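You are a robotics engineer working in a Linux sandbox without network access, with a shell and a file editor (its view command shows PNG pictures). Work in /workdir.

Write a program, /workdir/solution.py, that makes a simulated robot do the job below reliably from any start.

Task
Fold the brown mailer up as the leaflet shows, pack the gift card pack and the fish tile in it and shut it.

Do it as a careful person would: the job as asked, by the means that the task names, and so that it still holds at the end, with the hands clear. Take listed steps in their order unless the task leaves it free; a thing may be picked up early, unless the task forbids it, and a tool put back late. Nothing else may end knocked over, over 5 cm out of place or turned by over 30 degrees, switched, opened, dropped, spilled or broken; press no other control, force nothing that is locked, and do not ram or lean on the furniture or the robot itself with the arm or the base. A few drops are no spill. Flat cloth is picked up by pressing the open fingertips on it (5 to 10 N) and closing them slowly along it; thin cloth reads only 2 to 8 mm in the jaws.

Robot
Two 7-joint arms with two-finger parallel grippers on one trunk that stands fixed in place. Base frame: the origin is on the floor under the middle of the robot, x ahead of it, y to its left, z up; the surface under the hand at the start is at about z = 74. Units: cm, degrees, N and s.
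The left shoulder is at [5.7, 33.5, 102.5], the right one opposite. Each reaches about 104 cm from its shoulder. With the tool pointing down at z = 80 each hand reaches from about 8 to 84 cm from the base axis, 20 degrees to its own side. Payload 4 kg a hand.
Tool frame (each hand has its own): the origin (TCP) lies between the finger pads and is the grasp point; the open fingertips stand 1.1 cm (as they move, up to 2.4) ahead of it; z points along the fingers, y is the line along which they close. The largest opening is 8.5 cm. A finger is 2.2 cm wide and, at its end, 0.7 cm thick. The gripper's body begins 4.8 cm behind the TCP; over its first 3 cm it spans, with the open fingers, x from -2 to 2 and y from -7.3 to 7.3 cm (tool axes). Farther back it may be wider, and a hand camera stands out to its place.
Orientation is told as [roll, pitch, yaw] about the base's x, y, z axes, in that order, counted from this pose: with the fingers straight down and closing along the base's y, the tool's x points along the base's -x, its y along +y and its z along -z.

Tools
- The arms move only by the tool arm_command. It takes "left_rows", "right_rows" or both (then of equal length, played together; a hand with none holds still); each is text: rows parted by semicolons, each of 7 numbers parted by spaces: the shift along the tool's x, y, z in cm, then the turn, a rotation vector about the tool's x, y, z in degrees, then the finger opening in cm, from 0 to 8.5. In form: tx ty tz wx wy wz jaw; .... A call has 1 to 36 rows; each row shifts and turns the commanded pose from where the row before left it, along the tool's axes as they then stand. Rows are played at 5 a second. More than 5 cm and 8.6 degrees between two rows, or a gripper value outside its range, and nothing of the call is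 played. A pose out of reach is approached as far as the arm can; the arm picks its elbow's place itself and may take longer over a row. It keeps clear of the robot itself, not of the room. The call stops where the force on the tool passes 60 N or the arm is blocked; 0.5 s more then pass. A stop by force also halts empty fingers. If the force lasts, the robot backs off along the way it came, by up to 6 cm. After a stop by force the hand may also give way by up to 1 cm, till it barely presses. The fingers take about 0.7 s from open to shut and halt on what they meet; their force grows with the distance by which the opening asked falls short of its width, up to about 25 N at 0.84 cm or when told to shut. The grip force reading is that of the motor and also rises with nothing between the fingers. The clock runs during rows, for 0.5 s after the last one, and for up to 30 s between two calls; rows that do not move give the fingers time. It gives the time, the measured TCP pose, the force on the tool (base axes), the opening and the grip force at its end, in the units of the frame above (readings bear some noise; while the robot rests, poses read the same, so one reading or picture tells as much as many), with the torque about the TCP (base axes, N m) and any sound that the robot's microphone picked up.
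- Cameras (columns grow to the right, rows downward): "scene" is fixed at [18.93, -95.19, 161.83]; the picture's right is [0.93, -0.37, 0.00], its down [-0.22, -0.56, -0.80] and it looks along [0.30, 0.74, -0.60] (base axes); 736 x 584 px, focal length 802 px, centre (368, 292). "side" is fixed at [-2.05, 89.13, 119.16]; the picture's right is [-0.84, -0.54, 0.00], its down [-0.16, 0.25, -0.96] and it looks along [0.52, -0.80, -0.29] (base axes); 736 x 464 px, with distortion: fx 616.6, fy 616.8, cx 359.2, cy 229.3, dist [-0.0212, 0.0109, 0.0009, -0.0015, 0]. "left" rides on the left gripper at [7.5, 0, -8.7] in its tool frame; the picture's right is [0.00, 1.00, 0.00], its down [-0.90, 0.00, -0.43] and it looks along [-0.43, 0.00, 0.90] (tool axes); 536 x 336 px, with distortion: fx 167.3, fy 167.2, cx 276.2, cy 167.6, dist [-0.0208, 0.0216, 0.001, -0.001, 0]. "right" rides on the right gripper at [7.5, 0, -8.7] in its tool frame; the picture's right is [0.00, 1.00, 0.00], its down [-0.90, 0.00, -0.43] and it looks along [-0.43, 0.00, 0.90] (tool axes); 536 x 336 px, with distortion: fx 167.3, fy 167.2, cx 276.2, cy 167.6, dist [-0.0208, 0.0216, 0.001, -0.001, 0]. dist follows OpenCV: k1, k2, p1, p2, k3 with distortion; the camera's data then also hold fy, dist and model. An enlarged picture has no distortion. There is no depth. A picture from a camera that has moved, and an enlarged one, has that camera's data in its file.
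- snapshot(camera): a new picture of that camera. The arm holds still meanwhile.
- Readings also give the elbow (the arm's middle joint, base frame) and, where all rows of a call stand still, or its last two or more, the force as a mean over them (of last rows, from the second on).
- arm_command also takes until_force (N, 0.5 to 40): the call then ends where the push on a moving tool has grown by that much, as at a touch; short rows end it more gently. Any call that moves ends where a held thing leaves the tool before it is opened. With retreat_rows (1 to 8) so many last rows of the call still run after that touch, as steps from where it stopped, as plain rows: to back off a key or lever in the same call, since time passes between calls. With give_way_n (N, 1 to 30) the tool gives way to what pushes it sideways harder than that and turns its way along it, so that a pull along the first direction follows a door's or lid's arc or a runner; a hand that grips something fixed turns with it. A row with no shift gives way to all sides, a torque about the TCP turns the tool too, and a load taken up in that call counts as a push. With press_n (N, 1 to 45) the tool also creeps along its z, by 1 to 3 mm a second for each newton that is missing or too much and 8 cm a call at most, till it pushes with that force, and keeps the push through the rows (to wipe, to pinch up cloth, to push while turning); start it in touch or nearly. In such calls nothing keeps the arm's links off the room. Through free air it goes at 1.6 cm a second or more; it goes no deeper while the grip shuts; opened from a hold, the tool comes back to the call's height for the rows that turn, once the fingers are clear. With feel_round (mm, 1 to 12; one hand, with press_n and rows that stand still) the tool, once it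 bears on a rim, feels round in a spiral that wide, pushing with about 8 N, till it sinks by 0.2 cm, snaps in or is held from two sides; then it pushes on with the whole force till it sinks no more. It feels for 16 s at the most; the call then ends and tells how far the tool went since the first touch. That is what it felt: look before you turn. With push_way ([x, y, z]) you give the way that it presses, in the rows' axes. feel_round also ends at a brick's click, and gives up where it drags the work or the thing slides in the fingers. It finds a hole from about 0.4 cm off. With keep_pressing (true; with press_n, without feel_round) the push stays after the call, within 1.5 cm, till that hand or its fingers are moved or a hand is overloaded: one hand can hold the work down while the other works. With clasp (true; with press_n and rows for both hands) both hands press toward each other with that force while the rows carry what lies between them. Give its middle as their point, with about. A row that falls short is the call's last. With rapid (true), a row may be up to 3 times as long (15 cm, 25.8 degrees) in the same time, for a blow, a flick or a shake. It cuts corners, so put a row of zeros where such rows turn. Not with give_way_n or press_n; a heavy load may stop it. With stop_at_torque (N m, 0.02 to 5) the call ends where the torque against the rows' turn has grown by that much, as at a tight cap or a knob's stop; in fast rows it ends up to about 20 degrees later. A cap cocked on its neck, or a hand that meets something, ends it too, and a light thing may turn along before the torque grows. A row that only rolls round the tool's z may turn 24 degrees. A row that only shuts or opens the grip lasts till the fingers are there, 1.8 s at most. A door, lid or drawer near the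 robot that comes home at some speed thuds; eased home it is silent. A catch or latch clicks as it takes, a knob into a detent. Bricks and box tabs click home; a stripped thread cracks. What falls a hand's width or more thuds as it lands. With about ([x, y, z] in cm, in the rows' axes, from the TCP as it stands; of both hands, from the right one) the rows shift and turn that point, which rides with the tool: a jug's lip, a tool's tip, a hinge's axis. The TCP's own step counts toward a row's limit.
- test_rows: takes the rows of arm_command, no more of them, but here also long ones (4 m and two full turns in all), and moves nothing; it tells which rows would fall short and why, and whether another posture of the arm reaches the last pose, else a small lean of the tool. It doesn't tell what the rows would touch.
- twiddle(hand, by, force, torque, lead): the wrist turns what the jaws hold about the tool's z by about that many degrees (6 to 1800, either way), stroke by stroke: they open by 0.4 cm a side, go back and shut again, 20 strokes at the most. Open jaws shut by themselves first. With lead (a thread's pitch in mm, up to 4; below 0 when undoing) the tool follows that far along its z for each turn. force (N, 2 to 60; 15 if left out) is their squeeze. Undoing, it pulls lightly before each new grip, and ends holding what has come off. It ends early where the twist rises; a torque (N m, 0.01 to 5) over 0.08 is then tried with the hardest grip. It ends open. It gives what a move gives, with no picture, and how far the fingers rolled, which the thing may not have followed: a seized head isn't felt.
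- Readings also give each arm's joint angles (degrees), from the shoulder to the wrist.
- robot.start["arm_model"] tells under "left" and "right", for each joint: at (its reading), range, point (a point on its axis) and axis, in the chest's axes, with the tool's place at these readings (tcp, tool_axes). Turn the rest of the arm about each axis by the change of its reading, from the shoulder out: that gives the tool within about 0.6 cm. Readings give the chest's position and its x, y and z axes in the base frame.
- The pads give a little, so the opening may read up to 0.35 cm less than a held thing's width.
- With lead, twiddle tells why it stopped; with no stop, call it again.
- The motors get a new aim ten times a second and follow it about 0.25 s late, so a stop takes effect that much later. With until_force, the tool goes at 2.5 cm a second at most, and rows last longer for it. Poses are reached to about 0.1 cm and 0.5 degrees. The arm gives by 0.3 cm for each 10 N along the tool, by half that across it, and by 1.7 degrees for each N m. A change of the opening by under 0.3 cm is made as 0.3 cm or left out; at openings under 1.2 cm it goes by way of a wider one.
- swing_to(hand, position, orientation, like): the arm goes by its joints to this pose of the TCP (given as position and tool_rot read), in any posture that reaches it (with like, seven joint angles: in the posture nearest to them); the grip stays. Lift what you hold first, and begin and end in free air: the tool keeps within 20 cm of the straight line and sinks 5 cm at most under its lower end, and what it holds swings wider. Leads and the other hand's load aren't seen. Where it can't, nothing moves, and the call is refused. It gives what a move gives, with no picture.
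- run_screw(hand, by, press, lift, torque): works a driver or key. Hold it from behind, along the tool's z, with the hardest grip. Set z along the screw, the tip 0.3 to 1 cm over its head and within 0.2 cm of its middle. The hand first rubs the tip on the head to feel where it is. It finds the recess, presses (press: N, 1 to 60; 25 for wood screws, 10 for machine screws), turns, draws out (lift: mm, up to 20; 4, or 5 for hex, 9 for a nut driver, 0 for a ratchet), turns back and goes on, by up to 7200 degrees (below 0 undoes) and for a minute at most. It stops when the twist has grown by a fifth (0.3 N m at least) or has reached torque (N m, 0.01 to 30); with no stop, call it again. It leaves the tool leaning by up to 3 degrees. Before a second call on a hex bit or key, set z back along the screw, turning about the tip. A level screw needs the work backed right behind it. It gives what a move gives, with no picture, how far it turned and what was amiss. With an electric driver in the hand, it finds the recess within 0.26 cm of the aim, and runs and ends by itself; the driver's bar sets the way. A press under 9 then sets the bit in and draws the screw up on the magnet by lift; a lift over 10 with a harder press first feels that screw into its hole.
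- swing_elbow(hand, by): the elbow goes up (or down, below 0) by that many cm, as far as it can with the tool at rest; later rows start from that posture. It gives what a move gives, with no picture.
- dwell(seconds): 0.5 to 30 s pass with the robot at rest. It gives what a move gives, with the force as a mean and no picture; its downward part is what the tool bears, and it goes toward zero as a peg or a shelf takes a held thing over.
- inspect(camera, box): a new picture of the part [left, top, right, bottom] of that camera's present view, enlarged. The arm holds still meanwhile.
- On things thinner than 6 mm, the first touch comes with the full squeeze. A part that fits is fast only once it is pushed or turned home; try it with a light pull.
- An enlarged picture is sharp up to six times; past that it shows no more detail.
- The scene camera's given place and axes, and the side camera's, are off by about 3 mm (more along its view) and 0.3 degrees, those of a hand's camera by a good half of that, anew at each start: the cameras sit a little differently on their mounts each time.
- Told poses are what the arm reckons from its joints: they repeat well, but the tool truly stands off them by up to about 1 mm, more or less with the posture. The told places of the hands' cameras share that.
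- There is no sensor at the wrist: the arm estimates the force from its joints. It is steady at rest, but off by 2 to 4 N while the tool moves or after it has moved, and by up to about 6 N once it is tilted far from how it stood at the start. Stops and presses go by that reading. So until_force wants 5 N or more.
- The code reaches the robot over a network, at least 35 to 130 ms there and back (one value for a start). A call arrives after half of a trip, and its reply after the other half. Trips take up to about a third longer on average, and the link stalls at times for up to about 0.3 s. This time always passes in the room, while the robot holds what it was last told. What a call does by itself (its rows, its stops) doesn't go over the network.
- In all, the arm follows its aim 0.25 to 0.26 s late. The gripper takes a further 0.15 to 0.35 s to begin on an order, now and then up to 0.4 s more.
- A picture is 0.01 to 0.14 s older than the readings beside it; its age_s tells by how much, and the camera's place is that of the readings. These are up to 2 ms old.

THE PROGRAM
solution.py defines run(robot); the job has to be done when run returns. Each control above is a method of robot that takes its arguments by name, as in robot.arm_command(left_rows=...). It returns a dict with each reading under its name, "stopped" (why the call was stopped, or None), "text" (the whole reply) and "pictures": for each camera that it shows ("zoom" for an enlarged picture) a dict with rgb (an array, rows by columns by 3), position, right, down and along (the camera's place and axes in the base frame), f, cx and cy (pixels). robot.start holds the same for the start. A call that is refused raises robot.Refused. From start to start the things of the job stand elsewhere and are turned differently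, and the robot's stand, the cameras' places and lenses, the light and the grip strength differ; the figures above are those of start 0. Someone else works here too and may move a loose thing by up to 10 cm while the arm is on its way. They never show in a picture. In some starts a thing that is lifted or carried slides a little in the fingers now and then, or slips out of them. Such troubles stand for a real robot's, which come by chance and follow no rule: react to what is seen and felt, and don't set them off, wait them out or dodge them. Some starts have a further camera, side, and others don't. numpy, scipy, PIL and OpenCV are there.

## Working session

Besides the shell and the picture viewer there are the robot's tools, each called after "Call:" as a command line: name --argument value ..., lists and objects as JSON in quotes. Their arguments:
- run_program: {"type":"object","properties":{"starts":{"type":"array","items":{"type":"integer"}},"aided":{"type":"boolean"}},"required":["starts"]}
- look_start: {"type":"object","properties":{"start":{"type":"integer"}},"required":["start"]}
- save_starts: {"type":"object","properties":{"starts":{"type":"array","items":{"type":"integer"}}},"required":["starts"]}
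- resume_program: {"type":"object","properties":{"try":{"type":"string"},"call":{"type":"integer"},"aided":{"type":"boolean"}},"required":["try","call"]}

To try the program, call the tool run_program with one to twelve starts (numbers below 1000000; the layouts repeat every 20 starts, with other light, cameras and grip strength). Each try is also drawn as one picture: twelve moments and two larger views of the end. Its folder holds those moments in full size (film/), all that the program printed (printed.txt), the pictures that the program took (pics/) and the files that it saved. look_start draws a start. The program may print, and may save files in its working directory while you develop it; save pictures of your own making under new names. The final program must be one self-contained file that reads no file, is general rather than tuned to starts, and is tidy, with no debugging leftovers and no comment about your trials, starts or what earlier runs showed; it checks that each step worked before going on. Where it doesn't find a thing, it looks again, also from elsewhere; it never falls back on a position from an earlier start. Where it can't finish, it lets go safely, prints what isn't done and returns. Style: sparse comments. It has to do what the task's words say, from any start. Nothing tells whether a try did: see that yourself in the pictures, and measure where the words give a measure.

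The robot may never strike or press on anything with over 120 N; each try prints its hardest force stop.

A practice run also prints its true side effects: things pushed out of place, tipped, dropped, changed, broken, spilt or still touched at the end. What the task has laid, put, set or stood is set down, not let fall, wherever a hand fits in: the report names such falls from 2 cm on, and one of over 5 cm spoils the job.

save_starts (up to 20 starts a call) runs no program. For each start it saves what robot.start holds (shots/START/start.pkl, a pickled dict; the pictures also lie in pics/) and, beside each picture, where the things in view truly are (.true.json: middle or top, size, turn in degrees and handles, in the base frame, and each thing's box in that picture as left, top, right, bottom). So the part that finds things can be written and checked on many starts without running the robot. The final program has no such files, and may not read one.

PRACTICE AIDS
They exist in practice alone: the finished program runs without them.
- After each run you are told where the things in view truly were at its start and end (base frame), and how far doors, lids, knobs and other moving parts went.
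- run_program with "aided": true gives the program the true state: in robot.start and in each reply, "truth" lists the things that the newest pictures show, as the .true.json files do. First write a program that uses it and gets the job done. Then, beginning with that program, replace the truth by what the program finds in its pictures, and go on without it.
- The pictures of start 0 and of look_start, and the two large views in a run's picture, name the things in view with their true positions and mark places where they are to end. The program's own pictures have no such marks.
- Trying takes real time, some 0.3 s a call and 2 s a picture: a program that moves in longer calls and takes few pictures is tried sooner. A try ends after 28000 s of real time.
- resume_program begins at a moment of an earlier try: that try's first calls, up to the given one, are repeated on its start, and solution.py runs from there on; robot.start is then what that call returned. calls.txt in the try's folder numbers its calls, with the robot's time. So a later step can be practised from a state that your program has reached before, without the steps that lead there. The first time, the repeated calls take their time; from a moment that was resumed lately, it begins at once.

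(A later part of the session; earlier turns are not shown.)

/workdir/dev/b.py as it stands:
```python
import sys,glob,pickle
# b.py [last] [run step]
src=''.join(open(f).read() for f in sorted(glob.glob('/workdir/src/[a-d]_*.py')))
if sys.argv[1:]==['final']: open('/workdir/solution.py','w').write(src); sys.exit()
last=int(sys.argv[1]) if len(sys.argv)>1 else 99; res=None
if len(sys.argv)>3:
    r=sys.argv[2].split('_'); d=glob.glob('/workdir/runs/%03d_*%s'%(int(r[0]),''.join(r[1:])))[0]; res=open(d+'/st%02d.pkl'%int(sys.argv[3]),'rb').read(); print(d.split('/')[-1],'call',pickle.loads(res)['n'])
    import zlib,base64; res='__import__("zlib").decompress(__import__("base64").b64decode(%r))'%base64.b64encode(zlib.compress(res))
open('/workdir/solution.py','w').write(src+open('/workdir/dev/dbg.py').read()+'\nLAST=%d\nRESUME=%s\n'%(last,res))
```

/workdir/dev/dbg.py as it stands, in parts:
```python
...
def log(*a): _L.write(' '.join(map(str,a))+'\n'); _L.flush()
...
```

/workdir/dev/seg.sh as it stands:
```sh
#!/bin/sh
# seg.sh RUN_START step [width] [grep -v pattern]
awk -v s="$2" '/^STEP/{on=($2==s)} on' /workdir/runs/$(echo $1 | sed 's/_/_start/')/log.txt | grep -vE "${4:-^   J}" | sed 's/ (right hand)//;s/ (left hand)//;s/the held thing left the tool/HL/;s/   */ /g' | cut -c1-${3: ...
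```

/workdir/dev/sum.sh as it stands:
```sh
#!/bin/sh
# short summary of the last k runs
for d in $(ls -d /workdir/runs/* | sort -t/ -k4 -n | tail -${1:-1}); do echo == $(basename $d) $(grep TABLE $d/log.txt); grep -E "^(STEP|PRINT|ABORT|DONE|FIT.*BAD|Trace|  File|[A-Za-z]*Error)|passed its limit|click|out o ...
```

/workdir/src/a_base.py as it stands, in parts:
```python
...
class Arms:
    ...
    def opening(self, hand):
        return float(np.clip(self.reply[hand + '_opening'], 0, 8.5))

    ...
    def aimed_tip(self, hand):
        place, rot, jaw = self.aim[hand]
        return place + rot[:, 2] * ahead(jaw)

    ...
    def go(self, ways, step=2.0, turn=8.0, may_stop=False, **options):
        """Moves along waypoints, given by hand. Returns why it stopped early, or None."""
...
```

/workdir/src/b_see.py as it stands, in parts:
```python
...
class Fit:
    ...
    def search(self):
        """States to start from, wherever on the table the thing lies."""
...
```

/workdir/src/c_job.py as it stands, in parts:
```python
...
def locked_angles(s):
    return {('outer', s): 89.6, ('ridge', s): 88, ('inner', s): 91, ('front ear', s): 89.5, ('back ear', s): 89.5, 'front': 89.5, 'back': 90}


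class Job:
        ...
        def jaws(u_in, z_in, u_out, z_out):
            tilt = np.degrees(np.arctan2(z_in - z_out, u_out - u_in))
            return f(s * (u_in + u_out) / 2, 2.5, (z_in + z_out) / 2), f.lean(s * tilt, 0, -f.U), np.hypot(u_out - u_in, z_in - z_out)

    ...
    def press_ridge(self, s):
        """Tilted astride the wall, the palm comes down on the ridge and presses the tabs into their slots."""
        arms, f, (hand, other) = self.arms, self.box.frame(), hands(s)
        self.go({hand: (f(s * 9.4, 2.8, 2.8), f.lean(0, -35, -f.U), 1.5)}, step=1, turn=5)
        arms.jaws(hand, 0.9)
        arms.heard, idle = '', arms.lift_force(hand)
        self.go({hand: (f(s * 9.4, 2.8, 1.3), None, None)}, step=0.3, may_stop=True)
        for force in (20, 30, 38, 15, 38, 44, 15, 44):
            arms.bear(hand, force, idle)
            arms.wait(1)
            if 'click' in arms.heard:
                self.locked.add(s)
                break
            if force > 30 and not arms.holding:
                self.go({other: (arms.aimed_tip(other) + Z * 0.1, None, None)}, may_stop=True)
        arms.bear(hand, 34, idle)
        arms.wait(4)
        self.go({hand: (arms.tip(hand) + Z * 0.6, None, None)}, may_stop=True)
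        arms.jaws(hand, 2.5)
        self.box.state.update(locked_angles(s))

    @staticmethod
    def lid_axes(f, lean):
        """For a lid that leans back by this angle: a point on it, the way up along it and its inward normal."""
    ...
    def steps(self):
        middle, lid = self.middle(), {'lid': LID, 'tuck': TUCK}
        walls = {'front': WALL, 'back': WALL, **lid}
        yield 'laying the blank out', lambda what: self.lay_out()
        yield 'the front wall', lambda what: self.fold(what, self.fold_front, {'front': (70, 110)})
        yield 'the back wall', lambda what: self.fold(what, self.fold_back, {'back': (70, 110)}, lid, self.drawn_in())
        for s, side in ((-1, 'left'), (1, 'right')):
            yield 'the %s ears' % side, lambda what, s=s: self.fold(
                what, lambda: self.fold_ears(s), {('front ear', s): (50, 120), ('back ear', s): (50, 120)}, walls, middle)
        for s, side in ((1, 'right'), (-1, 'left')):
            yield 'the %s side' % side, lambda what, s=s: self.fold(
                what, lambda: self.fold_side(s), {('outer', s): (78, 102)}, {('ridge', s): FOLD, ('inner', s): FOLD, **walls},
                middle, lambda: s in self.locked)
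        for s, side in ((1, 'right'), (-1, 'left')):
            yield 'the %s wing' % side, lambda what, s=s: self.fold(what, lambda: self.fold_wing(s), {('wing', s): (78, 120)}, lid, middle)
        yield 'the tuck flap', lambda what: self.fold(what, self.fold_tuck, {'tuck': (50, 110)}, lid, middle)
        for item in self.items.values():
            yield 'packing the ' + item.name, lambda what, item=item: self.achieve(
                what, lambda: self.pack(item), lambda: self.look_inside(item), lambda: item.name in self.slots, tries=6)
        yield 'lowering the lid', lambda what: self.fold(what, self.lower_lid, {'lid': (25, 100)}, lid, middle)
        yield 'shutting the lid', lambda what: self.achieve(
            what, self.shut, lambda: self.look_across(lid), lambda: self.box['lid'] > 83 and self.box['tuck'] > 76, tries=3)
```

Call:
run_program --starts '[108,109,110,111]' --aided true

```text
start 108: the program ran to its end; ended at 733 s after 365 calls; force stops 0; side effects: none; picture: runs/074_start108/film.png
truly, at the start (base frame, cm): brown mailer middle [40.6, 5.8, 74.1], turned 155.0 degrees; gift card pack middle [49.1, -32.9, 74.8], turned 156.0 degrees; brown mailer inside top [40.5, 5.5, 74.3], turned 155.0 degrees; fish tile middle [60.3, 27.8, 74.8], turned -49.0 degrees; brown mailer front wall middle [44.5, 14.2, 74.1], turned to 0.0 degrees (shut 90.0, open 0.0); brown mailer left front ear middle [55.5, 8.9, 74.1], turned to -0.0 degrees (shut 90.0, open 0.0); brown mailer right front ear middle [33.3, 19.2, 74.1], turned to -0.0 degrees (shut 90.0, open 0.0); brown mailer left lid wing middle [42.9, -15.4, 74.1], turned to 0.0 degrees (shut 90.0, open 0.0); brown mailer left back ear middle [47.9, -7.5, 74.1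], turned to 0.0 degrees (shut 90.0, open 0.0); brown mailer lid middle [33.0, -10.7, 74.1], turned to -0.0 degrees (shut 90.0, open 0.0); brown mailer back wall middle [36.8, -2.5, 74.1], turned to -0.0 degrees (shut 90.0, open 0.0); brown mailer left outer wall middle [52.3, 0.4, 74.1], turned to 0.0 degrees (shut 90.0, open 0.0); brown mailer left wall top middle [55.4, -1.0, 74.1], turned to 0.0 degrees (shut 90.0, open 0.0); brown mailer right outer wall middle [28.9, 11.2, 74.1], turned to 0.0 degrees (shut 90.0, open 0.0); brown mailer tuck flap middle [29.3, -18.6, 74.1], turned to -0.0 degrees (shut 90.0, open 0.0); brown mailer left inner wall middle [58.4, -2.4, 74.1], turned to 0.0 degrees (shut 90.0, open 0.0)
truly, at the end (base frame, cm): brown mailer middle [39.9, -0.7, 74.1], turned -93.0 degrees; gift card pack middle [39.5, -4.4, 75.1], turned -92.0 degrees; brown mailer inside top [40.3, -0.7, 74.3], turned -93.0 degrees; fish tile middle [40.1, 3.3, 75.1], turned -93.0 degrees; brown mailer right wall top middle [39.4, -10.2, 80.3], turned to 87.7 degrees (shut 90.0, open 0.0); brown mailer left wall top middle [40.3, 8.8, 80.3], turned to 85.3 degrees (shut 90.0, open 0.0); brown mailer right lid wing middle [39.4, -9.2, 77.8], turned to 94.6 degrees (shut 90.0, open 0.0); brown mailer right back ear middle [42.8, -10.3, 77.0], turned to 89.6 degrees (shut 90.0, open 0.0); brown mailer right outer wall middle [39.4, -10.5, 77.2], turned to 89.6 degrees (shut 90.0, open 0.0); brown mailer left lid wing middle [40.2, 7.8, 77.8], turned to 94.3 degrees (shut 90.0, open 0.0); brown mailer left outer wall middle [40.3, 9.2, 77.2], turned to 89.6 degrees (shut 90.0, open 0.0); brown mailer right inner wall middle [39.4, -9.8, 77.3], turned to 91.6 degrees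 (shut 90.0, open 0.0); brown mailer left back ear middle [43.6, 8.7, 77.0], turned to 89.6 degrees (shut 90.0, open 0.0); brown mailer left inner wall middle [40.3, 8.4, 77.3], turned to 94.0 degrees (shut 90.0, open 0.0); brown mailer left front ear middle [36.8, 9.0, 77.1], turned to 89.5 degrees (shut 90.0, open 0.0); brown mailer right front ear middle [36.0, -10.0, 77.1], turned to 89.5 degrees (shut 90.0, open 0.0)
truly, parts that move: brown mailer front wall turns from 90 (shut) to 0 (open) degrees: 0 at the start, 0 to 144.7 on the way, 89.2 at the end; brown mailer left front ear turns from 90 (shut) to 0 (open) degrees: -0 at the start, -19 to 146 on the way, 89.5 at the end; brown mailer right front ear turns from 90 (shut) to 0 (open) degrees: -0 at the start, -19 to 151.8 on the way, 89.5 at the end; brown mailer left lid wing turns from 90 (shut) to 0 (open) degrees: 0 at the start, 0 to 161.8 on the way, 94.3 at the end; brown mailer left back ear turns from 90 (shut) to 0 (open) degrees: 0 at the start, -45.7 to 143.2 on the way, 89.6 at the end; brown mailer lid turns from 90 (shut) to 0 (open) degrees: -0 at the start, -52.6 to 90.5 on the way, 90.5 at the end; brown mailer back wall turns from 90 (shut) to 0 (open) degrees: -0 at the start, -0.1 to 151.4 on the way, 91.2 at the end; brown mailer left outer wall turns from 90 (shut) to 0 (open) degrees: 0 at the start, -0.1 to 90.5 on the way, 89.6 at the end

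start 109: the program ran to its end; ended at 797 s after 397 calls; force stops 0; side effects: none; picture: runs/074_start109/film.png
truly, at the start (base frame, cm): brown mailer middle [42.8, 16.9, 74.1], turned -94.0 degrees; gift card pack middle [66.1, -18.3, 74.8], turned 42.0 degrees; brown mailer inside top [43.2, 16.9, 74.3], turned -94.0 degrees; fish tile middle [57.7, 33.7, 74.8], turned -36.0 degrees; brown mailer right inner wall middle [41.4, -2.6, 74.1], turned to 0.0 degrees (shut 90.0, open 0.0); brown mailer right wall top middle [41.7, 0.7, 74.1], turned to 0.0 degrees (shut 90.0, open 0.0); brown mailer right outer wall middle [41.9, 4.1, 74.1], turned to 0.0 degrees (shut 90.0, open 0.0); brown mailer right back ear middle [51.0, 4.1, 74.1], turned to 0.0 degrees (shut 90.0, open 0.0); brown mailer left inner wall middle [44.2, 36.5, 74.1], turned to 0.0 degrees (shut 90.0, open 0.0); brown mailer left back ear middle [52.7, 28.5, 74.1], turned to 0.0 degrees (shut 90.0, open 0.0); brown mailer left wall top middle [44.0, 33.2, 74.1], turned to 0.0 degrees (shut 90.0, open 0.0); brown mailer right front ear middle [32.9, 5.4, 74.1], turned to -0.0 degrees (shut 90.0, open 0.0); brown mailer left lid wing middle [61.9, 26.5, 74.1], turned to 0.0 degrees (shut 90.0, open 0.0); brown mailer left outer wall middle [43.7, 29.8, 74.1], turned to 0.0 degrees (shut 90.0, open 0.0); brown mailer right lid wing middle [60.4, 4.7, 74.1], turned to 0.0 degrees (shut 90.0, open 0.0); brown mailer back wall middle [52.0, 16.3, 74.1], turned to -0.0 degrees (shut 90.0, open 0.0)
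truly, at the end (base frame, cm): brown mailer middle [40.9, -0.3, 74.1], turned -92.0 degrees; gift card pack middle [40.8, -4.3, 75.1], turned 88.0 degrees; brown mailer inside top [41.3, -0.3, 74.3], turned -92.0 degrees; fish tile middle [41.3, 3.5, 75.1], turned -93.0 degrees; brown mailer left wall top middle [41.2, 9.2, 80.3], turned to 86.2 degrees (shut 90.0, open 0.0); brown mailer right wall top middle [40.6, -9.8, 80.2], turned to 91.7 degrees (shut 90.0, open 0.0); brown mailer left outer wall middle [41.2, 9.5, 77.2], turned to 89.6 degrees (shut 90.0, open 0.0); brown mailer left lid wing middle [41.1, 8.1, 77.8], turned to 95.8 degrees (shut 90.0, open 0.0); brown mailer left back ear middle [44.5, 9.1, 77.0], turned to 89.6 degrees (shut 90.0, open 0.0); brown mailer right lid wing middle [40.6, -8.9, 77.8], turned to 93.0 degrees (shut 90.0, open 0.0); brown mailer right outer wall middle [40.6, -10.2, 77.2], turned to 89.6 degrees (shut 90.0, open 0.0); brown mailer right back ear middle [43.9, -9.9, 77.0], turned to 89.6 degrees (shut 90.0, open 0.0); brown mailer left inner wall middle [41.2, 8.8, 77.3], turned to 93.1 degrees (shut 90.0, open 0.0); brown mailer right inner wall middle [40.6, -9.5, 77.2], turned to 87.6 degrees (shut 90.0, open 0.0); brown mailer left front ear middle [37.7, 9.3, 77.1], turned to 89.5 degrees (shut 90.0, open 0.0); brown mailer right front ear middle [37.2, -9.7, 77.1], turned to 89.5 degrees (shut 90.0, open 0.0)
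truly, parts that move: brown mailer right inner wall turns from 90 (shut) to 0 (open) degrees: 0 at the start, 0 to 130.2 on the way, 87.6 at the end; brown mailer right wall top turns from 90 (shut) to 0 (open) degrees: 0 at the start, -3 to 93 on the way, 91.7 at the end; brown mailer right outer wall turns from 90 (shut) to 0 (open) degrees: 0 at the start, -0.1 to 90.5 on the way, 89.6 at the end; brown mailer right back ear turns from 90 (shut) to 0 (open) degrees: 0 at the start, -32.7 to 143.3 on the way, 89.6 at the end; brown mailer left inner wall turns from 90 (shut) to 0 (open) degrees: 0 at the start, 0 to 128.4 on the way, 93.1 at the end; brown mailer left back ear turns from 90 (shut) to 0 (open) degrees: 0 at the start, -32.7 to 144.2 on the way, 89.6 at the end; brown mailer left wall top turns from 90 (shut) to 0 (open) degrees: 0 at the start, -3.3 to 88.6 on the way, 86.2 at the end; brown mailer right front ear turns from 90 (shut) to 0 (open) degrees: -0 at the start, -18.7 to 147 on the way, 89.5 at the end

start 110: the program ran to its end; ended at 653 s after 362 calls; force stops 0; side effects: none; picture: runs/074_start110/film.png
truly, at the start (base frame, cm): brown mailer middle [39.4, 12.2, 74.1], turned -115.0 degrees; gift card pack middle [56.5, -20.9, 74.8], turned -65.0 degrees; brown mailer inside top [39.8, 12.0, 74.3], turned -115.0 degrees; fish tile middle [54.5, 42.7, 74.8], turned 126.0 degrees; brown mailer right wall top middle [32.6, -2.6, 74.1], turned to 0.0 degrees (shut 90.0, open 0.0); brown mailer right back ear middle [42.5, -2.7, 74.1], turned to 0.0 degrees (shut 90.0, open 0.0); brown mailer right inner wall middle [31.2, -5.6, 74.1], turned to 0.0 degrees (shut 90.0, open 0.0); brown mailer right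 outer wall middle [34.0, 0.5, 74.1], turned to 0.0 degrees (shut 90.0, open 0.0); brown mailer left inner wall middle [47.7, 30.0, 74.1], turned to 0.0 degrees (shut 90.0, open 0.0); brown mailer right lid wing middle [51.5, -5.4, 74.1], turned to 0.0 degrees (shut 90.0, open 0.0); brown mailer right front ear middle [26.1, 4.9, 74.1], turned to -0.0 degrees (shut 90.0, open 0.0); brown mailer left wall top middle [46.3, 27.0, 74.1], turned to 0.0 degrees (shut 90.0, open 0.0); brown mailer back wall middle [47.8, 8.4, 74.1], turned to -0.0 degrees (shut 90.0, open 0.0); brown mailer left outer wall middle [44.8, 23.9, 74.1], turned to 0.0 degrees (shut 90.0, open 0.0); brown mailer lid middle [56.0, 4.6, 74.1], turned to -0.0 degrees (shut 90.0, open 0.0); brown mailer left back ear middle [52.8, 19.5, 74.1], turned to 0.0 degrees (shut 90.0, open 0.0)
truly, at the end (base frame, cm): brown mailer middle [43.0, 0.1, 74.1], turned -90.0 degrees; gift card pack middle [65.0, -25.9, 74.8], turned 60.0 degrees; brown mailer inside top [43.4, 0.1, 74.3], turned -90.0 degrees; fish tile middle [54.5, 42.7, 74.8], turned 126.0 degrees; brown mailer right lid wing middle [51.9, -10.9, 85.8], turned to 0.3 degrees (shut 90.0, open 0.0); brown mailer left lid wing middle [51.9, 11.1, 85.8], turned to 0.3 degrees (shut 90.0, open 0.0); brown mailer tuck flap middle [54.5, 0.1, 93.8], turned to 23.0 degrees (shut 90.0, open 0.0); brown mailer right wall top middle [43.0, -9.4, 80.2], turned to 91.7 degrees (shut 90.0, open 0.0); brown mailer lid middle [51.9, 0.1, 85.7], turned to -23.7 degrees (shut 90.0, open 0.0); brown mailer left back ear middle [46.5, 10.1, 77.2], turned to 79.4 degrees (shut 90.0, open 0.0); brown mailer right back ear middle [46.5, -9.4, 77.2], turned to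 89.5 degrees (shut 90.0, open 0.0); brown mailer right outer wall middle [43.0, -9.8, 77.2], turned to 89.5 degrees (shut 90.0, open 0.0); brown mailer right inner wall middle [43.0, -9.1, 77.2], turned to 87.6 degrees (shut 90.0, open 0.0); brown mailer right front ear middle [39.6, -9.4, 77.1], turned to 89.5 degrees (shut 90.0, open 0.0); brown mailer left front ear middle [39.5, 9.7, 77.1], turned to 86.4 degrees (shut 90.0, open 0.0); brown mailer left inner wall middle [42.9, 19.7, 74.2], turned to 0.1 degrees (shut 90.0, open 0.0)
truly, parts that move: brown mailer right wall top turns from 90 (shut) to 0 (open) degrees: 0 at the start, -3.1 to 94.7 on the way, 91.7 at the end; brown mailer right back ear turns from 90 (shut) to 0 (open) degrees: 0 at the start, -28.6 to 142.9 on the way, 89.5 at the end; brown mailer right inner wall turns from 90 (shut) to 0 (open) degrees: 0 at the start, 0 to 125.5 on the way, 87.6 at the end; brown mailer right outer wall turns from 90 (shut) to 0 (open) degrees: 0 at the start, -0.1 to 90.4 on the way, 89.5 at the end; brown mailer left inner wall turns from 90 (shut) to 0 (open) degrees: 0 at the start, 0 to 0.2 on the way, 0.1 at the end; brown mailer right lid wing turns from 90 (shut) to 0 (open) degrees: 0 at the start, 0 to 0.4 on the way, 0.3 at the end; brown mailer right front ear turns from 90 (shut) to 0 (open) degrees: -0 at the start, -19.4 to 149.7 on the way, 89.5 at the end; brown mailer left wall top turns from 90 (shut) to 0 (open) degrees: 0 at the start, 0 to 0.2 on the way, 0.1 at the end

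start 111: the program ran to its end; ended at 793 s after 413 calls; force stops 0; side effects: none; picture: runs/074_start111/film.png
truly, at the start (base frame, cm): brown mailer middle [36.0, -2.2, 74.1], turned -109.0 degrees; gift card pack middle [44.1, -30.3, 74.8], turned 77.0 degrees; brown mailer inside top [36.3, -2.3, 74.3], turned -109.0 degrees; fish tile middle [65.8, 26.0, 74.8], turned -112.0 degrees; brown mailer right lid wing middle [49.8, -18.5, 74.1], turned to 0.0 degrees (shut 90.0, open 0.0); brown mailer left inner wall middle [42.3, 16.4, 74.1], turned to 0.0 degrees (shut 90.0, open 0.0); brown mailer right back ear middle [40.6, -16.7, 74.1], turned to 0.0 degrees (shut 90.0, open 0.0); brown mailer tuck flap middle [61.4, -10.9, 74.1], turned to -0.0 degrees (shut 90.0, open 0.0); brown mailer left wall top middle [41.3, 13.2, 74.1], turned to 0.0 degrees (shut 90.0, open 0.0); brown mailer lid middle [53.2, -8.1, 74.1], turned to -0.0 degrees (shut 90.0, open 0.0); brown mailer left outer wall middle [40.2, 10.0, 74.1], turned to 0.0 degrees (shut 90.0, open 0.0); brown mailer left back ear middle [48.5, 6.4, 74.1], turned to 0.0 degrees (shut 90.0, open 0.0); brown mailer left lid wing middle [56.9, 2.2, 74.1], turned to 0.0 degrees (shut 90.0, open 0.0); brown mailer left front ear middle [31.4, 12.3, 74.1], turned to -0.0 degrees (shut 90.0, open 0.0); brown mailer back wall middle [44.7, -5.2, 74.1], turned to -0.0 degrees (shut 90.0, open 0.0); brown mailer right inner wall middle [29.6, -20.7, 74.1], turned to 0.0 degrees (shut 90.0, open 0.0)
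truly, at the end (base frame, cm): brown mailer middle [39.6, -0.2, 74.1], turned -95.0 degrees; gift card pack middle [39.5, -3.6, 75.1], turned 86.0 degrees; brown mailer inside top [40.0, -0.2, 74.3], turned -95.0 degrees; fish tile middle [40.2, 3.8, 75.1], turned -95.0 degrees; brown mailer right wall top middle [38.9, -9.7, 80.3], turned to 87.3 degrees (shut 90.0, open 0.0); brown mailer left wall top middle [40.4, 9.3, 80.3], turned to 88.2 degrees (shut 90.0, open 0.0); brown mailer right back ear middle [42.2, -9.9, 77.0], turned to 89.6 degrees (shut 90.0, open 0.0); brown mailer right lid wing middle [38.9, -8.6, 77.9], turned to 95.9 degrees (shut 90.0, open 0.0); brown mailer right outer wall middle [38.9, -10.0, 77.2], turned to 89.6 degrees (shut 90.0, open 0.0); brown mailer left lid wing middle [40.3, 8.4, 77.9], turned to 93.3 degrees (shut 90.0, open 0.0); brown mailer left outer wall middle [40.4, 9.6, 77.2], turned to 89.5 degrees (shut 90.0, open 0.0); brown mailer right inner wall middle [38.9, -9.3, 77.3], turned to 92.0 degrees (shut 90.0, open 0.0); brown mailer left inner wall middle [40.4, 8.9, 77.3], turned to 91.1 degrees (shut 90.0, open 0.0); brown mailer left back ear middle [43.7, 9.0, 77.0], turned to 89.6 degrees (shut 90.0, open 0.0); brown mailer left front ear middle [36.9, 9.6, 77.1], turned to 89.5 degrees (shut 90.0, open 0.0); brown mailer right front ear middle [35.4, -9.4, 77.1], turned to 89.5 degrees (shut 90.0, open 0.0)
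truly, parts that move: brown mailer right lid wing turns from 90 (shut) to 0 (open) degrees: 0 at the start, -1.5 to 164.7 on the way, 95.9 at the end; brown mailer left inner wall turns from 90 (shut) to 0 (open) degrees: 0 at the start, 0 to 134.5 on the way, 91.1 at the end; brown mailer right back ear turns from 90 (shut) to 0 (open) degrees: 0 at the start, -25.8 to 144.1 on the way, 89.6 at the end; brown mailer tuck flap turns from 90 (shut) to 0 (open) degrees: -0 at the start, -0 to 121.1 on the way, 89.7 at the end; brown mailer left wall top turns from 90 (shut) to 0 (open) degrees: 0 at the start, -3.1 to 91.2 on the way, 88.2 at the end; brown mailer lid turns from 90 (shut) to 0 (open) degrees: -0 at the start, -46.4 to 89.9 on the way, 89.9 at the end; brown mailer left outer wall turns from 90 (shut) to 0 (open) degrees: 0 at the start, -0.1 to 90.5 on the way, 89.5 at the end; brown mailer left back ear turns from 90 (shut) to 0 (open) degrees: 0 at the start, -25.8 to 141.5 on the way, 89.6 at the end
```

```bash
cd /workdir; sh dev/sum.sh 4;  grep -h -A40 "^STEP 13" runs/074*/log.txt | grep FIT | cut -c1-120
```

```text
== 074_start108 TABLE z 73.97 edge 20.5 foot 71.0
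S 0@9 1@36 2@60
#82 fold_back:964 r(35.8 -6.6 93.50)F(3 -4 2)o0.29  ['right hand out of reach, approached as far as the arm can: row 2 (row 2: the arm would meet the 
S 3@98 4@126 5@143 c180:28N 6@191 c230 7@244 8@258 9@272 10@284 11@305 12@326 13@342
DONE t=733
== 074_start109 TABLE z 74.01 edge 25.5 foot 75.0
S 0@12 1@52 2@77 3@114 4@159 5@176 c215:1N 6@227 c261:27N 7@276 8@290 9@304 10@316 11@337 12@358 13@374
DONE t=797
== 074_start110 TABLE z 73.96 edge 25.5 foot 73.5
S 0@12
FIT@20 gift c BAD m 1.00 (47.7 -26.9 115.1) err -17.13 -1.11 -4.9 
S 1@46 2@70 3@107 4@135 5@152 c211
ABORT Unfinished('the right side did not succeed') [-26.9, 35.6, -77.8, 86.0, 35.0, 86.0, 129.2] [11.9, 17.1, -7.9, 86.7, 2.4, 76.4, 159.9]
== 074_start111 TABLE z 74.02 edge 21.0 foot 72.5
S 0@9 1@35 2@59 3@95 4@123 5@140 c231:22N 6@244 c281:17N 7@292 8@306 9@320 10@332 11@353 12@374 13@390
DONE t=793
FIT@361 mailer ok m 0.02 (39.7 -0.5 -92.5) err -0.22 0.19 0.1 lid=80/90 tuck=91/89
FIT@364 mailer ok m 0.01 (39.7 -0.5 -92.4) err -0.17 0.17 0.2 lid=85/90 tuck=91/89
FIT@393 mailer ok m 0.04 (40.9 -0.4 -92.0) err -0.05 -0.06 -0.3 lid=90/91 tuck=80/89
FIT@396 mailer ok m 0.02 (40.8 -0.2 -90.5) err -0.10 0.06 1.2 lid=90/91 tuck=84/89
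FIT@409 mailer ok m 0.01 (39.6 -0.0 -94.4) err -0.01 0.16 0.1 lid=90/90 tuck=89/90
FIT@412 mailer ok m 0.01 (39.6 -0.0 -95.2) err 0.04 0.16 -0.7 lid=90/90 tuck=89/90
```

```bash
cd /workdir; sh dev/seg.sh 074_110 5 150 "^   J|hover|hold_down" | sed -n '12,200p' | cut -d'|' -f1,2 | sed -E 's/\| [0-9.-]+ [0-9.-]+ [0-9.-]+/|/' | grep -vE "^#[0-9]+ press_ridge:[0-9]+ +\|$" | head -110
```

```text
#166 turn_up:913 r(42.6 -16.7 76.63)F(-0 -3 1)o0.72 | iR=64
#167 turn_up:914 r(42.6 -16.5 76.66)F(2 1 0)o0.32 | iR=69
#168 bear:250 l(43.2 3.8 74.40)F(-1 7 29) |
#169 raise_side:1054 r(42.7 -9.8 82.50)F(0 -5 -7)o0.32 | tilt1 oL=2 feR=90 beR=90 oR=90 rR=-3 iR=2
#170 raise_side:1055 | tilt1
#171 raise_side:1057 r(42.4 -25.0 91.18)F(2 -0 2)o3.00 | feR=87 beR=80 iR=22
#172 right_back_wall:1063 l(45.6 9.3 76.80)F(-1 3 -0)o0.80 | beL=88 rR=1
#173 right_back_wall:1066 l(45.6 9.3 76.82)F(-0 2 -0)o0.28 | beL=90
#174 right_back_wall:1067 l(45.3 9.2 76.04)F(1 2 6)o0.28 | back=80
#175 bear:250 l(45.3 9.2 75.92)F(-2 3 11)o0.28 |
#176 right_back_wall:1069 l(45.4 9.2 76.19)F(-0 2 0)o0.28 |
#177 roll_side:1079 r(45.0 -20.5 80.29)F(3 -2 1)o6.04 | tilt1 beL=88 oR=48
#178 roll_side:1080 r(45.2 -11.6 81.14)F(2 -2 -0)o6.04 | tilt1 feR=89 beR=89 oR=88 iR=26
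#179 roll_side:1081 r(45.2 -8.6 80.10)F(1 -3 2)o6.04 | beL=90 oR=90 rR=11 iR=53
#180 roll_side:1082 r(45.4 -9.2 76.74)F(4 -1 5)o2.20 | tilt1 rR=33 iR=126
#181 roll_side:1084 r(45.3 -9.3 76.75)F(2 -0 3)o1.84 | tilt1 rR=40 iR=124
#182 press_ridge:1089 r(45.5 -9.4 77.04)F(-1 0 5)o1.60 | tilt2 rR=47 iR=122
#183 press_ridge:1090 r(45.6 -9.6 77.01)F(-1 -3 5)o1.20 | tilt2 back=82 rR=53
#184 press_ridge:1092 r(45.7 -9.6 75.80)F(0 -7 11)o1.08 | tilt1 rR=56
#185 bear:250 r(45.6 -9.6 75.53)F(-4 -7 16)o1.08 | tilt1
#186 bear:250 r(45.5 -9.6 75.39)F(-6 -8 22)o1.04 | tilt1 rR=58 iR=120
#187 press_ridge:1095 | tilt1
#188 bear:250 r(45.5 -9.6 75.27)F(-5 -9 31)o1.00 | tilt1 rR=62 iR=116
#189 press_ridge:1095 | tilt1 rR=65 iR=114
#190 bear:250 r(45.5 -9.6 75.19)F(-6 -10 40)o1.04 | tilt1 rR=69 iR=110
#191 press_ridge:1095 | tilt1
#192 press_ridge:1100 l(45.5 9.3 76.26)F(1 5 -2)o0.32 | tilt1
#193 bear:250 r(45.6 -9.6 75.18)F(-4 -8 28)o1.08 | tilt1
#194 bear:250 r(45.6 -9.6 75.17)F(-3 -7 21)o1.08 | tilt1
#195 press_ridge:1095 | tilt1
#196 bear:250 r(45.6 -9.6 75.17)F(-6 -10 38)o1.04 | tilt1
#197 bear:250 r(45.6 -9.6 75.17)F(-5 -10 40)o1.04 | tilt1
#198 press_ridge:1095 | tilt1
#199 press_ridge:1100 l(45.5 9.3 76.30)F(1 5 -2)o0.32 | tilt2
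#200 bear:250 r(45.6 -9.6 75.18)F(-7 -11 49)o1.04 | tilt2
#201 press_ridge:1095 | tilt2
#202 press_ridge:1100 l(45.5 9.4 76.38)F(0 5 -1)o0.32 | tilt2
#203 bear:250 r(45.6 -9.5 75.16)F(-4 -9 36)o1.08 | tilt2
#204 bear:250 r(45.6 -9.5 75.17)F(-2 -7 23)o1.08 | tilt2
#205 press_ridge:1095 | tilt2
#206 bear:250 r(45.6 -9.5 75.17)F(-5 -10 40)o1.08 | tilt2
#207 bear:250 r(45.6 -9.5 75.16)F(-6 -11 47)o1.08 | tilt2
#208 press_ridge:1095 | tilt2
#209 press_ridge:1100 l(45.5 9.4 76.43)F(0 5 -1)o0.32 | tilt2
#210 bear:250 r(45.6 -9.5 75.13)F(-4 -9 39)o1.08 | tilt2
#211 press_ridge:1102 ['heard: click, click'] | tilt2 back=84 rR=82 iR=99
#212 press_ridge:1103 r(45.6 -9.6 75.02)F(-1 -2 5)o0.96 STOP 1: HL | tilt2
#213 press_ridge:1104 r(45.7 -9.6 75.14)F(-1 -2 6)o2.48 | tilt2
#214 fold_side:1044 r(40.5 -18.1 91.93)F(1 -2 1) | tilt4 front=88 back=88 beL=80 rR=80
#215 fold_side:1046 l(45.5 9.4 76.55)F(-0 1 -0)o3.00 | oL=0
#216 fold_side:1047 l(41.4 19.9 91.98)F(0 2 -2) |
FIT@219 mailer ok m 0.02 (45.6 -1.2 -80.8) err 0.10 -0.07 0.2 oR=90/90 rR=72/80 iR=91/99 front=85/88 back=86/88 lid=-19/-24 tuck=19/23
FIT@222 mailer ok m 0.02 (45.6 -1.4 -80.8) err 0.05 -0.25 0.2 oR=89/90 rR=54/80 iR=91/99 front=88/88 back=85/88 lid=-19/-24 tuck=20/23
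#223 bring_to:1005 l(44.1 28.1 101.87)F(-0 1 -1) |
#224 by_front_wall:994 r(39.0 -2.4 82.92)F(1 -2 -0)o3.04 |
CONF@226 m 0.03 err 0.05 -0.25 -0.2
#227 by_front_wall:996 r(39.6 -2.3 76.35)F(-1 -3 -0)o0.68 |
#228 by_front_wall:997 r(39.6 -2.3 76.38)F(0 -3 -0)o0.28 |
#229 by_front_wall:998 r(36.5 0.0 76.39)F(1 -2 3)o0.28 |
#230 bring_to:1006 r(36.3 -21.9 93.82)F(1 -2 0) |
FIT@233 mailer ok m 0.01 (42.5 0.1 -90.2) err -0.10 -0.18 -0.2 oR=88/90 rR=74/80 iR=91/99 front=90/89 back=84/88 lid=-17/-24 tuck=19/23
#234 fold_side:1031 l(42.6 4.1 84.07)F(-0 1 0) r(42.3 -21.8 89.92)F(-1 -0 -0)o4.04 |
CONF@236 m 0.04 err -0.10 -0.18 -0.2
#239 bear:250 l(42.6 4.1 74.41)F(-2 6 22) |
#240 fold_side:1042 r(44.9 -9.1 76.52)F(2 -1 -0)o3.00 |
#241 press_ridge:1089 r(45.3 -9.2 76.81)F(-1 0 -1)o1.40 |
#242 press_ridge:1090 r(45.3 -9.3 76.84)F(-1 -3 1)o0.96 |
#243 press_ridge:1092 r(45.3 -9.3 75.97)F(-0 -1 -0)o0.96 STOP 3: HL | iR=102
#244 bear:250 l(42.6 4.1 74.44)F(-1 5 18) |
#245 bear:250 l(42.6 4.1 74.43)F(-2 6 24) |
#246 bear:250 r(45.3 -9.3 75.34)F(-1 -1 1)o0.96 | rR=76 iR=104
#247 bear:250 r(45.2 -9.3 75.22)F(-6 -0 18)o0.96 |
#249 bear:250 r(45.3 -9.3 75.06)F(-9 -2 28)o0.96 | rR=88 iR=93
#251 bear:250 r(45.2 -9.3 74.97)F(-9 -1 38)o0.96 | rR=92 iR=88
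#253 bear:250 r(45.3 -9.3 74.98)F(-7 -2 25)o0.96 |
#254 bear:250 r(45.3 -9.3 75.01)F(-6 -1 15)o0.96 |
#256 bear:250 r(45.3 -9.3 74.99)F(-7 -2 33)o0.96 |
#257 bear:250 r(45.3 -9.3 74.98)F(-7 -2 38)o0.96 |
#258 press_ridge:1095 | rR=94
#259 bear:250 r(45.3 -9.3 74.94)F(-8 -2 45)o0.96 | iR=86
#261 bear:250 r(45.3 -9.3 74.95)F(-6 -2 31)o0.96 |
#262 bear:250 r(45.3 -9.3 75.01)F(-3 -2 17)o0.96 |
#264 bear:250 r(45.4 -9.3 74.97)F(-7 -2 35)o0.96 |
#265 bear:250 r(45.3 -9.3 74.93)F(-8 -2 45)o0.96 |
#267 bear:250 r(45.3 -9.3 74.91)F(-7 -2 36)o0.96 |
#269 press_ridge:1103 r(45.4 -9.3 75.52)F(-0 -1 -3)o0.96 | rR=92 iR=88
#270 press_ridge:1104 r(45.4 -9.3 75.60)F(-0 -1 -2)o2.56 |
#271 fold_side:1044 r(40.4 -17.8 91.97)F(1 -1 1) |
#272 fold_side:1047 l(40.6 20.1 91.81)F(1 1 -1) |
FIT@275 mailer ok m 0.09 (44.0 0.1 -89.5) err 1.25 -0.13 0.5 oR=88/90 rR=89/91 iR=91/88 front=77/89 back=94/88 lid=-26/-24 tuck=19/23
#276 fold_side:1031 l(43.9 4.0 83.78)F(1 2 0) r(44.1 -21.9 89.98)F(3 -2 -1)o4.00 |
CONF@278 m 0.17 err 1.25 -0.13 0.5
#281 bear:250 l(43.9 4.0 74.41)F(-3 7 25) |
#282 fold_side:1042 r(46.5 -9.3 76.57)F(1 0 -2)o3.12 |
#283 press_ridge:1089 r(46.8 -9.2 76.79)F(-0 1 1)o1.48 |
#284 press_ridge:1090 r(46.8 -9.3 76.80)F(-2 -2 3)o0.96 |
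#285 press_ridge:1092 r(46.8 -9.3 76.35)F(0 -1 0)o0.96 STOP 2: HL | rR=90 iR=91
#286 bear:250 l(44.0 3.9 74.41)F(-2 6 18) | rR=88
#287 bear:250 l(44.0 3.9 74.40)F(-3 7 26) |
#288 bear:250 r(46.8 -9.4 75.56)F(-2 -0 1)o0.96 | rR=86 iR=95
#289 bear:250 r(46.7 -9.4 75.12)F(-2 -3 11)o0.96 |
#290 bear:250 r(46.7 -9.4 75.06)F(-6 -4 21)o0.96 |
#292 bear:250 r(46.7 -9.4 74.97)F(-7 -4 31)o0.96 | rR=91 iR=89
#294 bear:250 r(46.7 -9.3 74.93)F(-8 -5 39)o0.96 | rR=94 iR=87
#296 bear:250 r(46.7 -9.4 74.93)F(-5 -4 25)o0.96 |
#297 bear:250 r(46.7 -9.4 74.96)F(-5 -4 18)o0.96 |
#299 bear:250 r(46.8 -9.3 74.94)F(-5 -5 36)o0.96 |
#300 bear:250 r(46.8 -9.3 74.92)F(-7 -5 41)o0.96 |
#302 bear:250 r(46.7 -9.3 74.88)F(-7 -5 46)o0.96 |
#304 bear:250 r(46.7 -9.4 74.88)F(-5 -4 34)o0.96 |
```

```bash
cd /workdir; cat > dev/lk.py <<'E'
import re,sys,glob
for f in sorted(sum((glob.glob('/workdir/runs/%03d_*/log.txt'%int(a)) for a in sys.argv[1:]),[])):
    st={}; on=False; out=[]; n=0; mx=0; done=False; fit=''
    for l in open(f):
        if l.startswith('STEP'): on=l.split()[1]=='5'
        if l.startswith('FIT') and ' mailer ' in l and not out: fit=re.search(r'err \S+ \S+ \S+',l)[0]
        if not l.startswith('#'): continue
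        tail=l.split('|')[-1]
        for k,v in re.findall(r'(\w+)=(-?\d+)',tail): st[k]=int(v)
        t=re.search(r'tilt(\d+)',tail); st['t']=t[1] if t else 0
        if not on or done: continue
        fn=l.split()[1].split(':')[0]
        S=lambda:'b%s f%s r%s i%s t%s'%tuple(st.get(k) for k in('back','front','rR','iR','t'))
        if fn=='right_back_wall':
            n+=1
            if n in(2,4): out.append('b%s'%st.get('back'))
        if fn=='press_ridge' and not any(o.startswith('P') for o in out): out.append('P '+S()); c0=int(l.split()[0][1:])
        if 'click' in l: out.append('| '+last+' | click+%d '%(int(l.split()[0][1:])-c0)+S()); done=True
        last=S()
    print(f.split('/')[-2],fit,*out)
E
python3 dev/lk.py 71 72 73 74
```

```text
071_start102  b73 b84 P b84 f84 r44 i125 t0 | b84 f84 r70 i111 t0 | click+9 b84 f84 r81 i99 t0
072_start100 err 0.24 0.17 0.6 b68 b92 P b92 f84 r46 i128 t0 | b92 f84 r74 i105 t0 | click+10 b92 f84 r86 i94 t0
072_start103 err 0.07 -0.31 0.0 b71 b82 P b82 f84 r48 i121 t0 | b88 f84 r79 i101 t0 | click+63 b88 f84 r79 i101 t0
072_start104 err 0.18 0.11 -0.1 b70 b81 P b81 f85 r49 i122 t1 | b83 f85 r79 i100 t1 | click+11 b83 f85 r79 i100 t1
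072_start115 err 0.00 -0.12 0.2 b74 b92 P b92 f84 r43 i126 t0 | b92 f84 r72 i107 t1 | click+12 b92 f84 r89 i91 t1
072_start118 err 0.02 -0.22 0.2 b73 b92 P b92 f85 r44 i126 t0 | b92 f85 r70 i108 t0 | click+11 b92 f85 r88 i92 t1
073_start105 err -0.13 0.05 -0.1 b74 b84 P b84 f85 r48 i124 t0 | b84 f85 r76 i104 t1 | click+13 b84 f85 r80 i101 t1
073_start106 err -0.30 -0.09 -0.1 b69 b80 P b80 f85 r47 i122 t0 | b88 f85 r73 i107 t0 | click+60 b88 f85 r80 i100 t0
073_start107 err 0.38 -0.09 0.3 b74 b91 P b91 f85 r46 i125 t0 | b91 f85 r71 i108 t0 | click+19 b91 f85 r90 i91 t0
073_start108 err -0.15 0.07 0.5 b69 b80 P b80 f84 r47 i122 t1 | b82 f84 r76 i104 t1 | click+16 b84 f84 r80 i100 t1
074_start108 err -0.13 0.15 0.3 b74 b84 P b84 f85 r46 i124 t0 | b84 f85 r74 i106 t0 | click+7 b84 f85 r81 i100 t0
074_start109 err 0.00 -0.17 0.2 b66 b87 P b87 f84 r48 i124 t0 | b87 f84 r60 i119 t0 | click+5 b87 f84 r83 i98 t0
074_start110 err -0.12 -0.17 -0.2 b68 b80 P b80 f85 r47 i122 t2 | b82 f85 r69 i110 t2 | click+29 b84 f85 r82 i99 t2
074_start111 err 0.09 0.20 -0.1 b70 b91 P b91 f84 r44 i126 t0 | b92 f84 r75 i104 t0 | click+57 b92 f84 r80 i99 t0
```

```bash
cd /workdir; python3 - <<'E'
p='src/c_job.py'; s=open(p).read()
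def rep(a,b,n=1):
    global s
    assert s.count(a)==n,(a,s.count(a)); s=s.replace(a,b)
rep("""            if 'click' in arms.heard:
                self.locked.add(s)
                break
            if force > 30 and not arms.holding:
                self.go({other: (arms.aimed_tip(other) + Z * 0.1, None, None)}, may_stop=True)
""","""            if 'click' in arms.heard:
                break
            if force >= 30 and 0.12 < arms.opening(other) < 1:
                arms.jaws(other, 3)
""")
rep("""        arms.jaws(hand, 2.5)
        self.box.state.update(locked_angles(s))
""","""        arms.jaws(hand, 2.5)
        self.box.state.update(locked_angles(s))
        if 'click' in arms.heard:
            self.locked.add(s)
""")
open(p,'w').write(s)
E
python3 dev/b.py 5 74_110 5
```

```text
074_start110 call 152
```

Call:
resume_program --try "074_start110" --call 152 --aided true

```text
start 110: the program ran to its end; ended at 442 s after 59 calls; force stops 0; side effects: none; picture: runs/075_start110/film.png
truly, at the start (base frame, cm): brown mailer middle [39.4, 12.2, 74.1], turned -115.0 degrees; gift card pack middle [56.5, -20.9, 74.8], turned -65.0 degrees; brown mailer inside top [39.8, 12.0, 74.3], turned -115.0 degrees; fish tile middle [54.5, 42.7, 74.8], turned 126.0 degrees; brown mailer right wall top middle [32.6, -2.6, 74.1], turned to 0.0 degrees (shut 90.0, open 0.0); brown mailer right back ear middle [42.5, -2.7, 74.1], turned to 0.0 degrees (shut 90.0, open 0.0); brown mailer right inner wall middle [31.2, -5.6, 74.1], turned to 0.0 degrees (shut 90.0, open 0.0); brown mailer right outer wall middle [34.0, 0.5, 74.1], turned to 0.0 degrees (shut 90.0, open 0.0); brown mailer left inner wall middle [47.7, 30.0, 74.1],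 turned to 0.0 degrees (shut 90.0, open 0.0); brown mailer right lid wing middle [51.5, -5.4, 74.1], turned to 0.0 degrees (shut 90.0, open 0.0); brown mailer right front ear middle [26.1, 4.9, 74.1], turned to -0.0 degrees (shut 90.0, open 0.0); brown mailer left wall top middle [46.3, 27.0, 74.1], turned to 0.0 degrees (shut 90.0, open 0.0); brown mailer back wall middle [47.8, 8.4, 74.1], turned to -0.0 degrees (shut 90.0, open 0.0); brown mailer left outer wall middle [44.8, 23.9, 74.1], turned to 0.0 degrees (shut 90.0, open 0.0); brown mailer lid middle [56.0, 4.6, 74.1], turned to -0.0 degrees (shut 90.0, open 0.0); brown mailer left back ear middle [52.8, 19.5, 74.1], turned to 0.0 degrees (shut 90.0, open 0.0)
truly, at the end (base frame, cm): brown mailer middle [43.8, 0.2, 74.1], turned -92.0 degrees; gift card pack middle [65.0, -25.9, 74.8], turned 60.0 degrees; brown mailer inside top [44.2, 0.2, 74.3], turned -92.0 degrees; fish tile middle [54.5, 42.7, 74.8], turned 126.0 degrees; brown mailer left lid wing middle [53.2, 10.9, 85.7], turned to 0.4 degrees (shut 90.0, open 0.0); brown mailer right lid wing middle [52.6, -11.0, 85.7], turned to 0.3 degrees (shut 90.0, open 0.0); brown mailer tuck flap middle [55.6, -0.1, 93.7], turned to 23.0 degrees (shut 90.0, open 0.0); brown mailer right wall top middle [43.6, -9.3, 80.3], turned to 88.1 degrees (shut 90.0, open 0.0); brown mailer lid middle [52.8, -0.1, 85.6], turned to -23.9 degrees (shut 90.0, open 0.0); brown mailer left back ear middle [47.7, 10.0, 77.2], turned to 82.0 degrees (shut 90.0, open 0.0); brown mailer right back ear middle [47.1, -9.4, 77.2], turned to 89.5 degrees (shut 90.0, open 0.0); brown mailer right outer wall middle [43.6, -9.7, 77.2], turned to 89.5 degrees (shut 90.0, open 0.0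); brown mailer right inner wall middle [43.6, -8.9, 77.3], turned to 91.3 degrees (shut 90.0, open 0.0); brown mailer left front ear middle [40.6, 9.9, 77.2], turned to 86.5 degrees (shut 90.0, open 0.0); brown mailer right front ear middle [40.1, -9.2, 77.2], turned to 89.5 degrees (shut 90.0, open 0.0); brown mailer left inner wall middle [44.4, 19.8, 74.2], turned to 0.2 degrees (shut 90.0, open 0.0)
truly, parts that move: brown mailer right wall top turns from 90 (shut) to 0 (open) degrees: 0 at the start, -3.1 to 89.3 on the way, 88.1 at the end; brown mailer right back ear turns from 90 (shut) to 0 (open) degrees: 0 at the start, -28.6 to 142.9 on the way, 89.5 at the end; brown mailer right inner wall turns from 90 (shut) to 0 (open) degrees: 0 at the start, 0 to 123.7 on the way, 91.3 at the end; brown mailer right outer wall turns from 90 (shut) to 0 (open) degrees: 0 at the start, -0.1 to 90.4 on the way, 89.5 at the end; brown mailer left inner wall turns from 90 (shut) to 0 (open) degrees: 0 at the start, 0 to 0.2 on the way, 0.2 at the end; brown mailer right lid wing turns from 90 (shut) to 0 (open) degrees: 0 at the start, 0 to 0.4 on the way, 0.3 at the end; brown mailer right front ear turns from 90 (shut) to 0 (open) degrees: -0 at the start, -19.4 to 149.7 on the way, 89.5 at the end; brown mailer left wall top turns from 90 (shut) to 0 (open) degrees: 0 at the start, 0 to 0.3 on the way, 0.3 at the end
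```

```bash
cd /workdir; sh dev/seg.sh 075_110 5 150 "^   J|hover|hold_down" | sed -n '/press_ridge/,$p' | cut -d'|' -f1,2 | grep -vE "^#[0-9]+ press_ridge:[0-9]+ +\| [0-9. -]+( tilt.)?$" | head -40
```

```text
#183 press_ridge:1089 r(45.6 -9.7 76.71)F(-1 -2 3)o1.52 | 43.5 -0.4 -90.9 tilt1 back=82 rR=50 iR=121
#184 press_ridge:1090 r(45.7 -9.8 76.74)F(-1 -4 2)o1.20 | 43.5 -0.3 -90.9 tilt1 rR=54
#185 press_ridge:1092 r(45.8 -9.8 75.58)F(-1 -4 8)o1.12 | 43.6 -0.3 -90.9 tilt1 rR=56
#186 bear:250 r(45.8 -9.7 75.42)F(-3 -6 17)o1.12 | 43.6 -0.3 -90.9 tilt1
#187 bear:250 r(45.8 -9.7 75.38)F(-3 -6 21)o1.12 | 43.6 -0.3 -90.9 tilt1 rR=58
#188 press_ridge:1095 | 43.7 -0.3 -90.9 tilt1 iR=119
#189 bear:250 r(45.8 -9.7 75.30)F(-4 -8 28)o1.08 | 43.7 -0.3 -90.9 tilt1 rR=61 iR=117
#190 press_ridge:1095 | 43.7 -0.3 -90.9 tilt1 rR=64 iR=114
#191 press_ridge:1099 l(45.4 9.0 76.26)F(-1 1 0)o3.00 | 43.6 -0.2 -90.9 beL=82 rR=66 iR=112
#192 bear:250 r(45.7 -9.6 75.26)F(-1 -2 2)o1.00 STOP 2: HL | 43.4 -0.1 -89.5 rR=68
#193 bear:250 r(45.7 -9.6 75.18)F(-4 -4 20)o1.04 | 43.4 -0.1 -89.5 rR=71 iR=108
#194 bear:250 r(45.7 -9.5 75.05)F(-6 -6 34)o1.08 ['heard: click, click'] | 43.4 -0.1 -89.5 back=84 rR=80 iR=100
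#195 bear:250 r(45.7 -9.5 75.06)F(-1 -3 4)o1.04 STOP 1: HL | 43.4 0.0 -89.4 back=88 rR=84 iR=96
#196 bear:250 r(45.7 -9.5 75.01)F(-4 -5 19)o1.00 | 43.4 0.0 -89.4
#198 bear:250 r(45.7 -9.5 74.99)F(0 -3 4)o1.04 STOP 2: HL | 43.5 0.1 -89.7 rR=88 iR=93
#199 bear:250 r(45.7 -9.4 74.96)F(-3 -5 19)o1.00 | 43.5 0.1 -89.7
#200 bear:250 r(45.7 -9.4 74.94)F(1 -3 3)o1.04 STOP 2: HL | 43.5 0.1 -89.5 iR=91
#201 bear:250 r(45.7 -9.4 74.90)F(-3 -6 20)o1.00 | 43.5 0.1 -89.5
#202 bear:250 r(45.7 -9.4 74.91)F(1 -3 3)o1.04 STOP 2: HL | 43.5 0.1 -89.7
#204 press_ridge:1102 r(45.7 -9.3 75.57)F(2 -0 0)o1.00 | 43.8 0.3 -91.5 tilt1 front=88 beL=84
#205 press_ridge:1103 r(45.6 -9.2 75.61)F(2 -0 1)o2.48 | 43.8 0.2 -91.5
#206 fold_side:1044 r(40.5 -18.0 92.00)F(1 -1 2) | 43.8 0.2 -92.0
#207 fold_side:1046 l(45.4 9.0 76.23)F(0 3 -0)o3.00 | 43.8 0.2 -92.0
#208 fold_side:1047 l(41.4 19.8 91.89)F(0 1 -1) | 43.8 0.2 -91.5 beL=82
FIT@211 mailer ok m 0.04 (43.8 0.0 -91.6) err 0.03 -0.19 0.4 lid=-26/-24 tuck=20/23
```

View /workdir/runs/074_start108/f364.jpg

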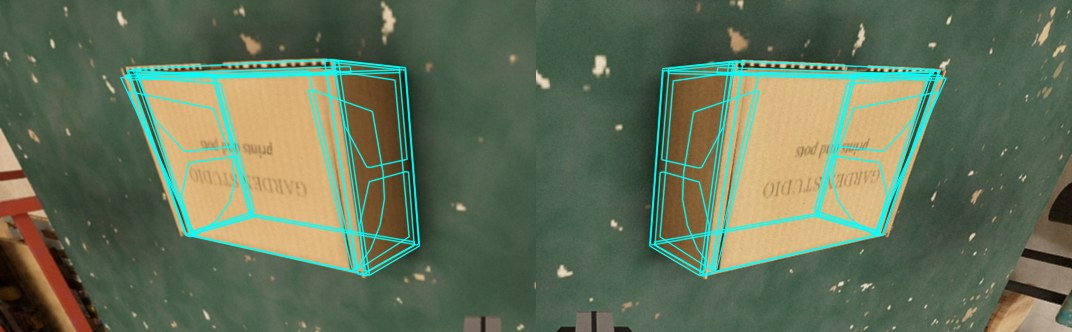

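```bash
cd /workdir; sed -i "s/self.box\['lid'\] > 83 and self.box\['tuck'\] > 76/self.box['lid'] > 81 and self.box['tuck'] > 73/" src/c_job.py; python3 dev/b.py
```

```text
(no output)
```

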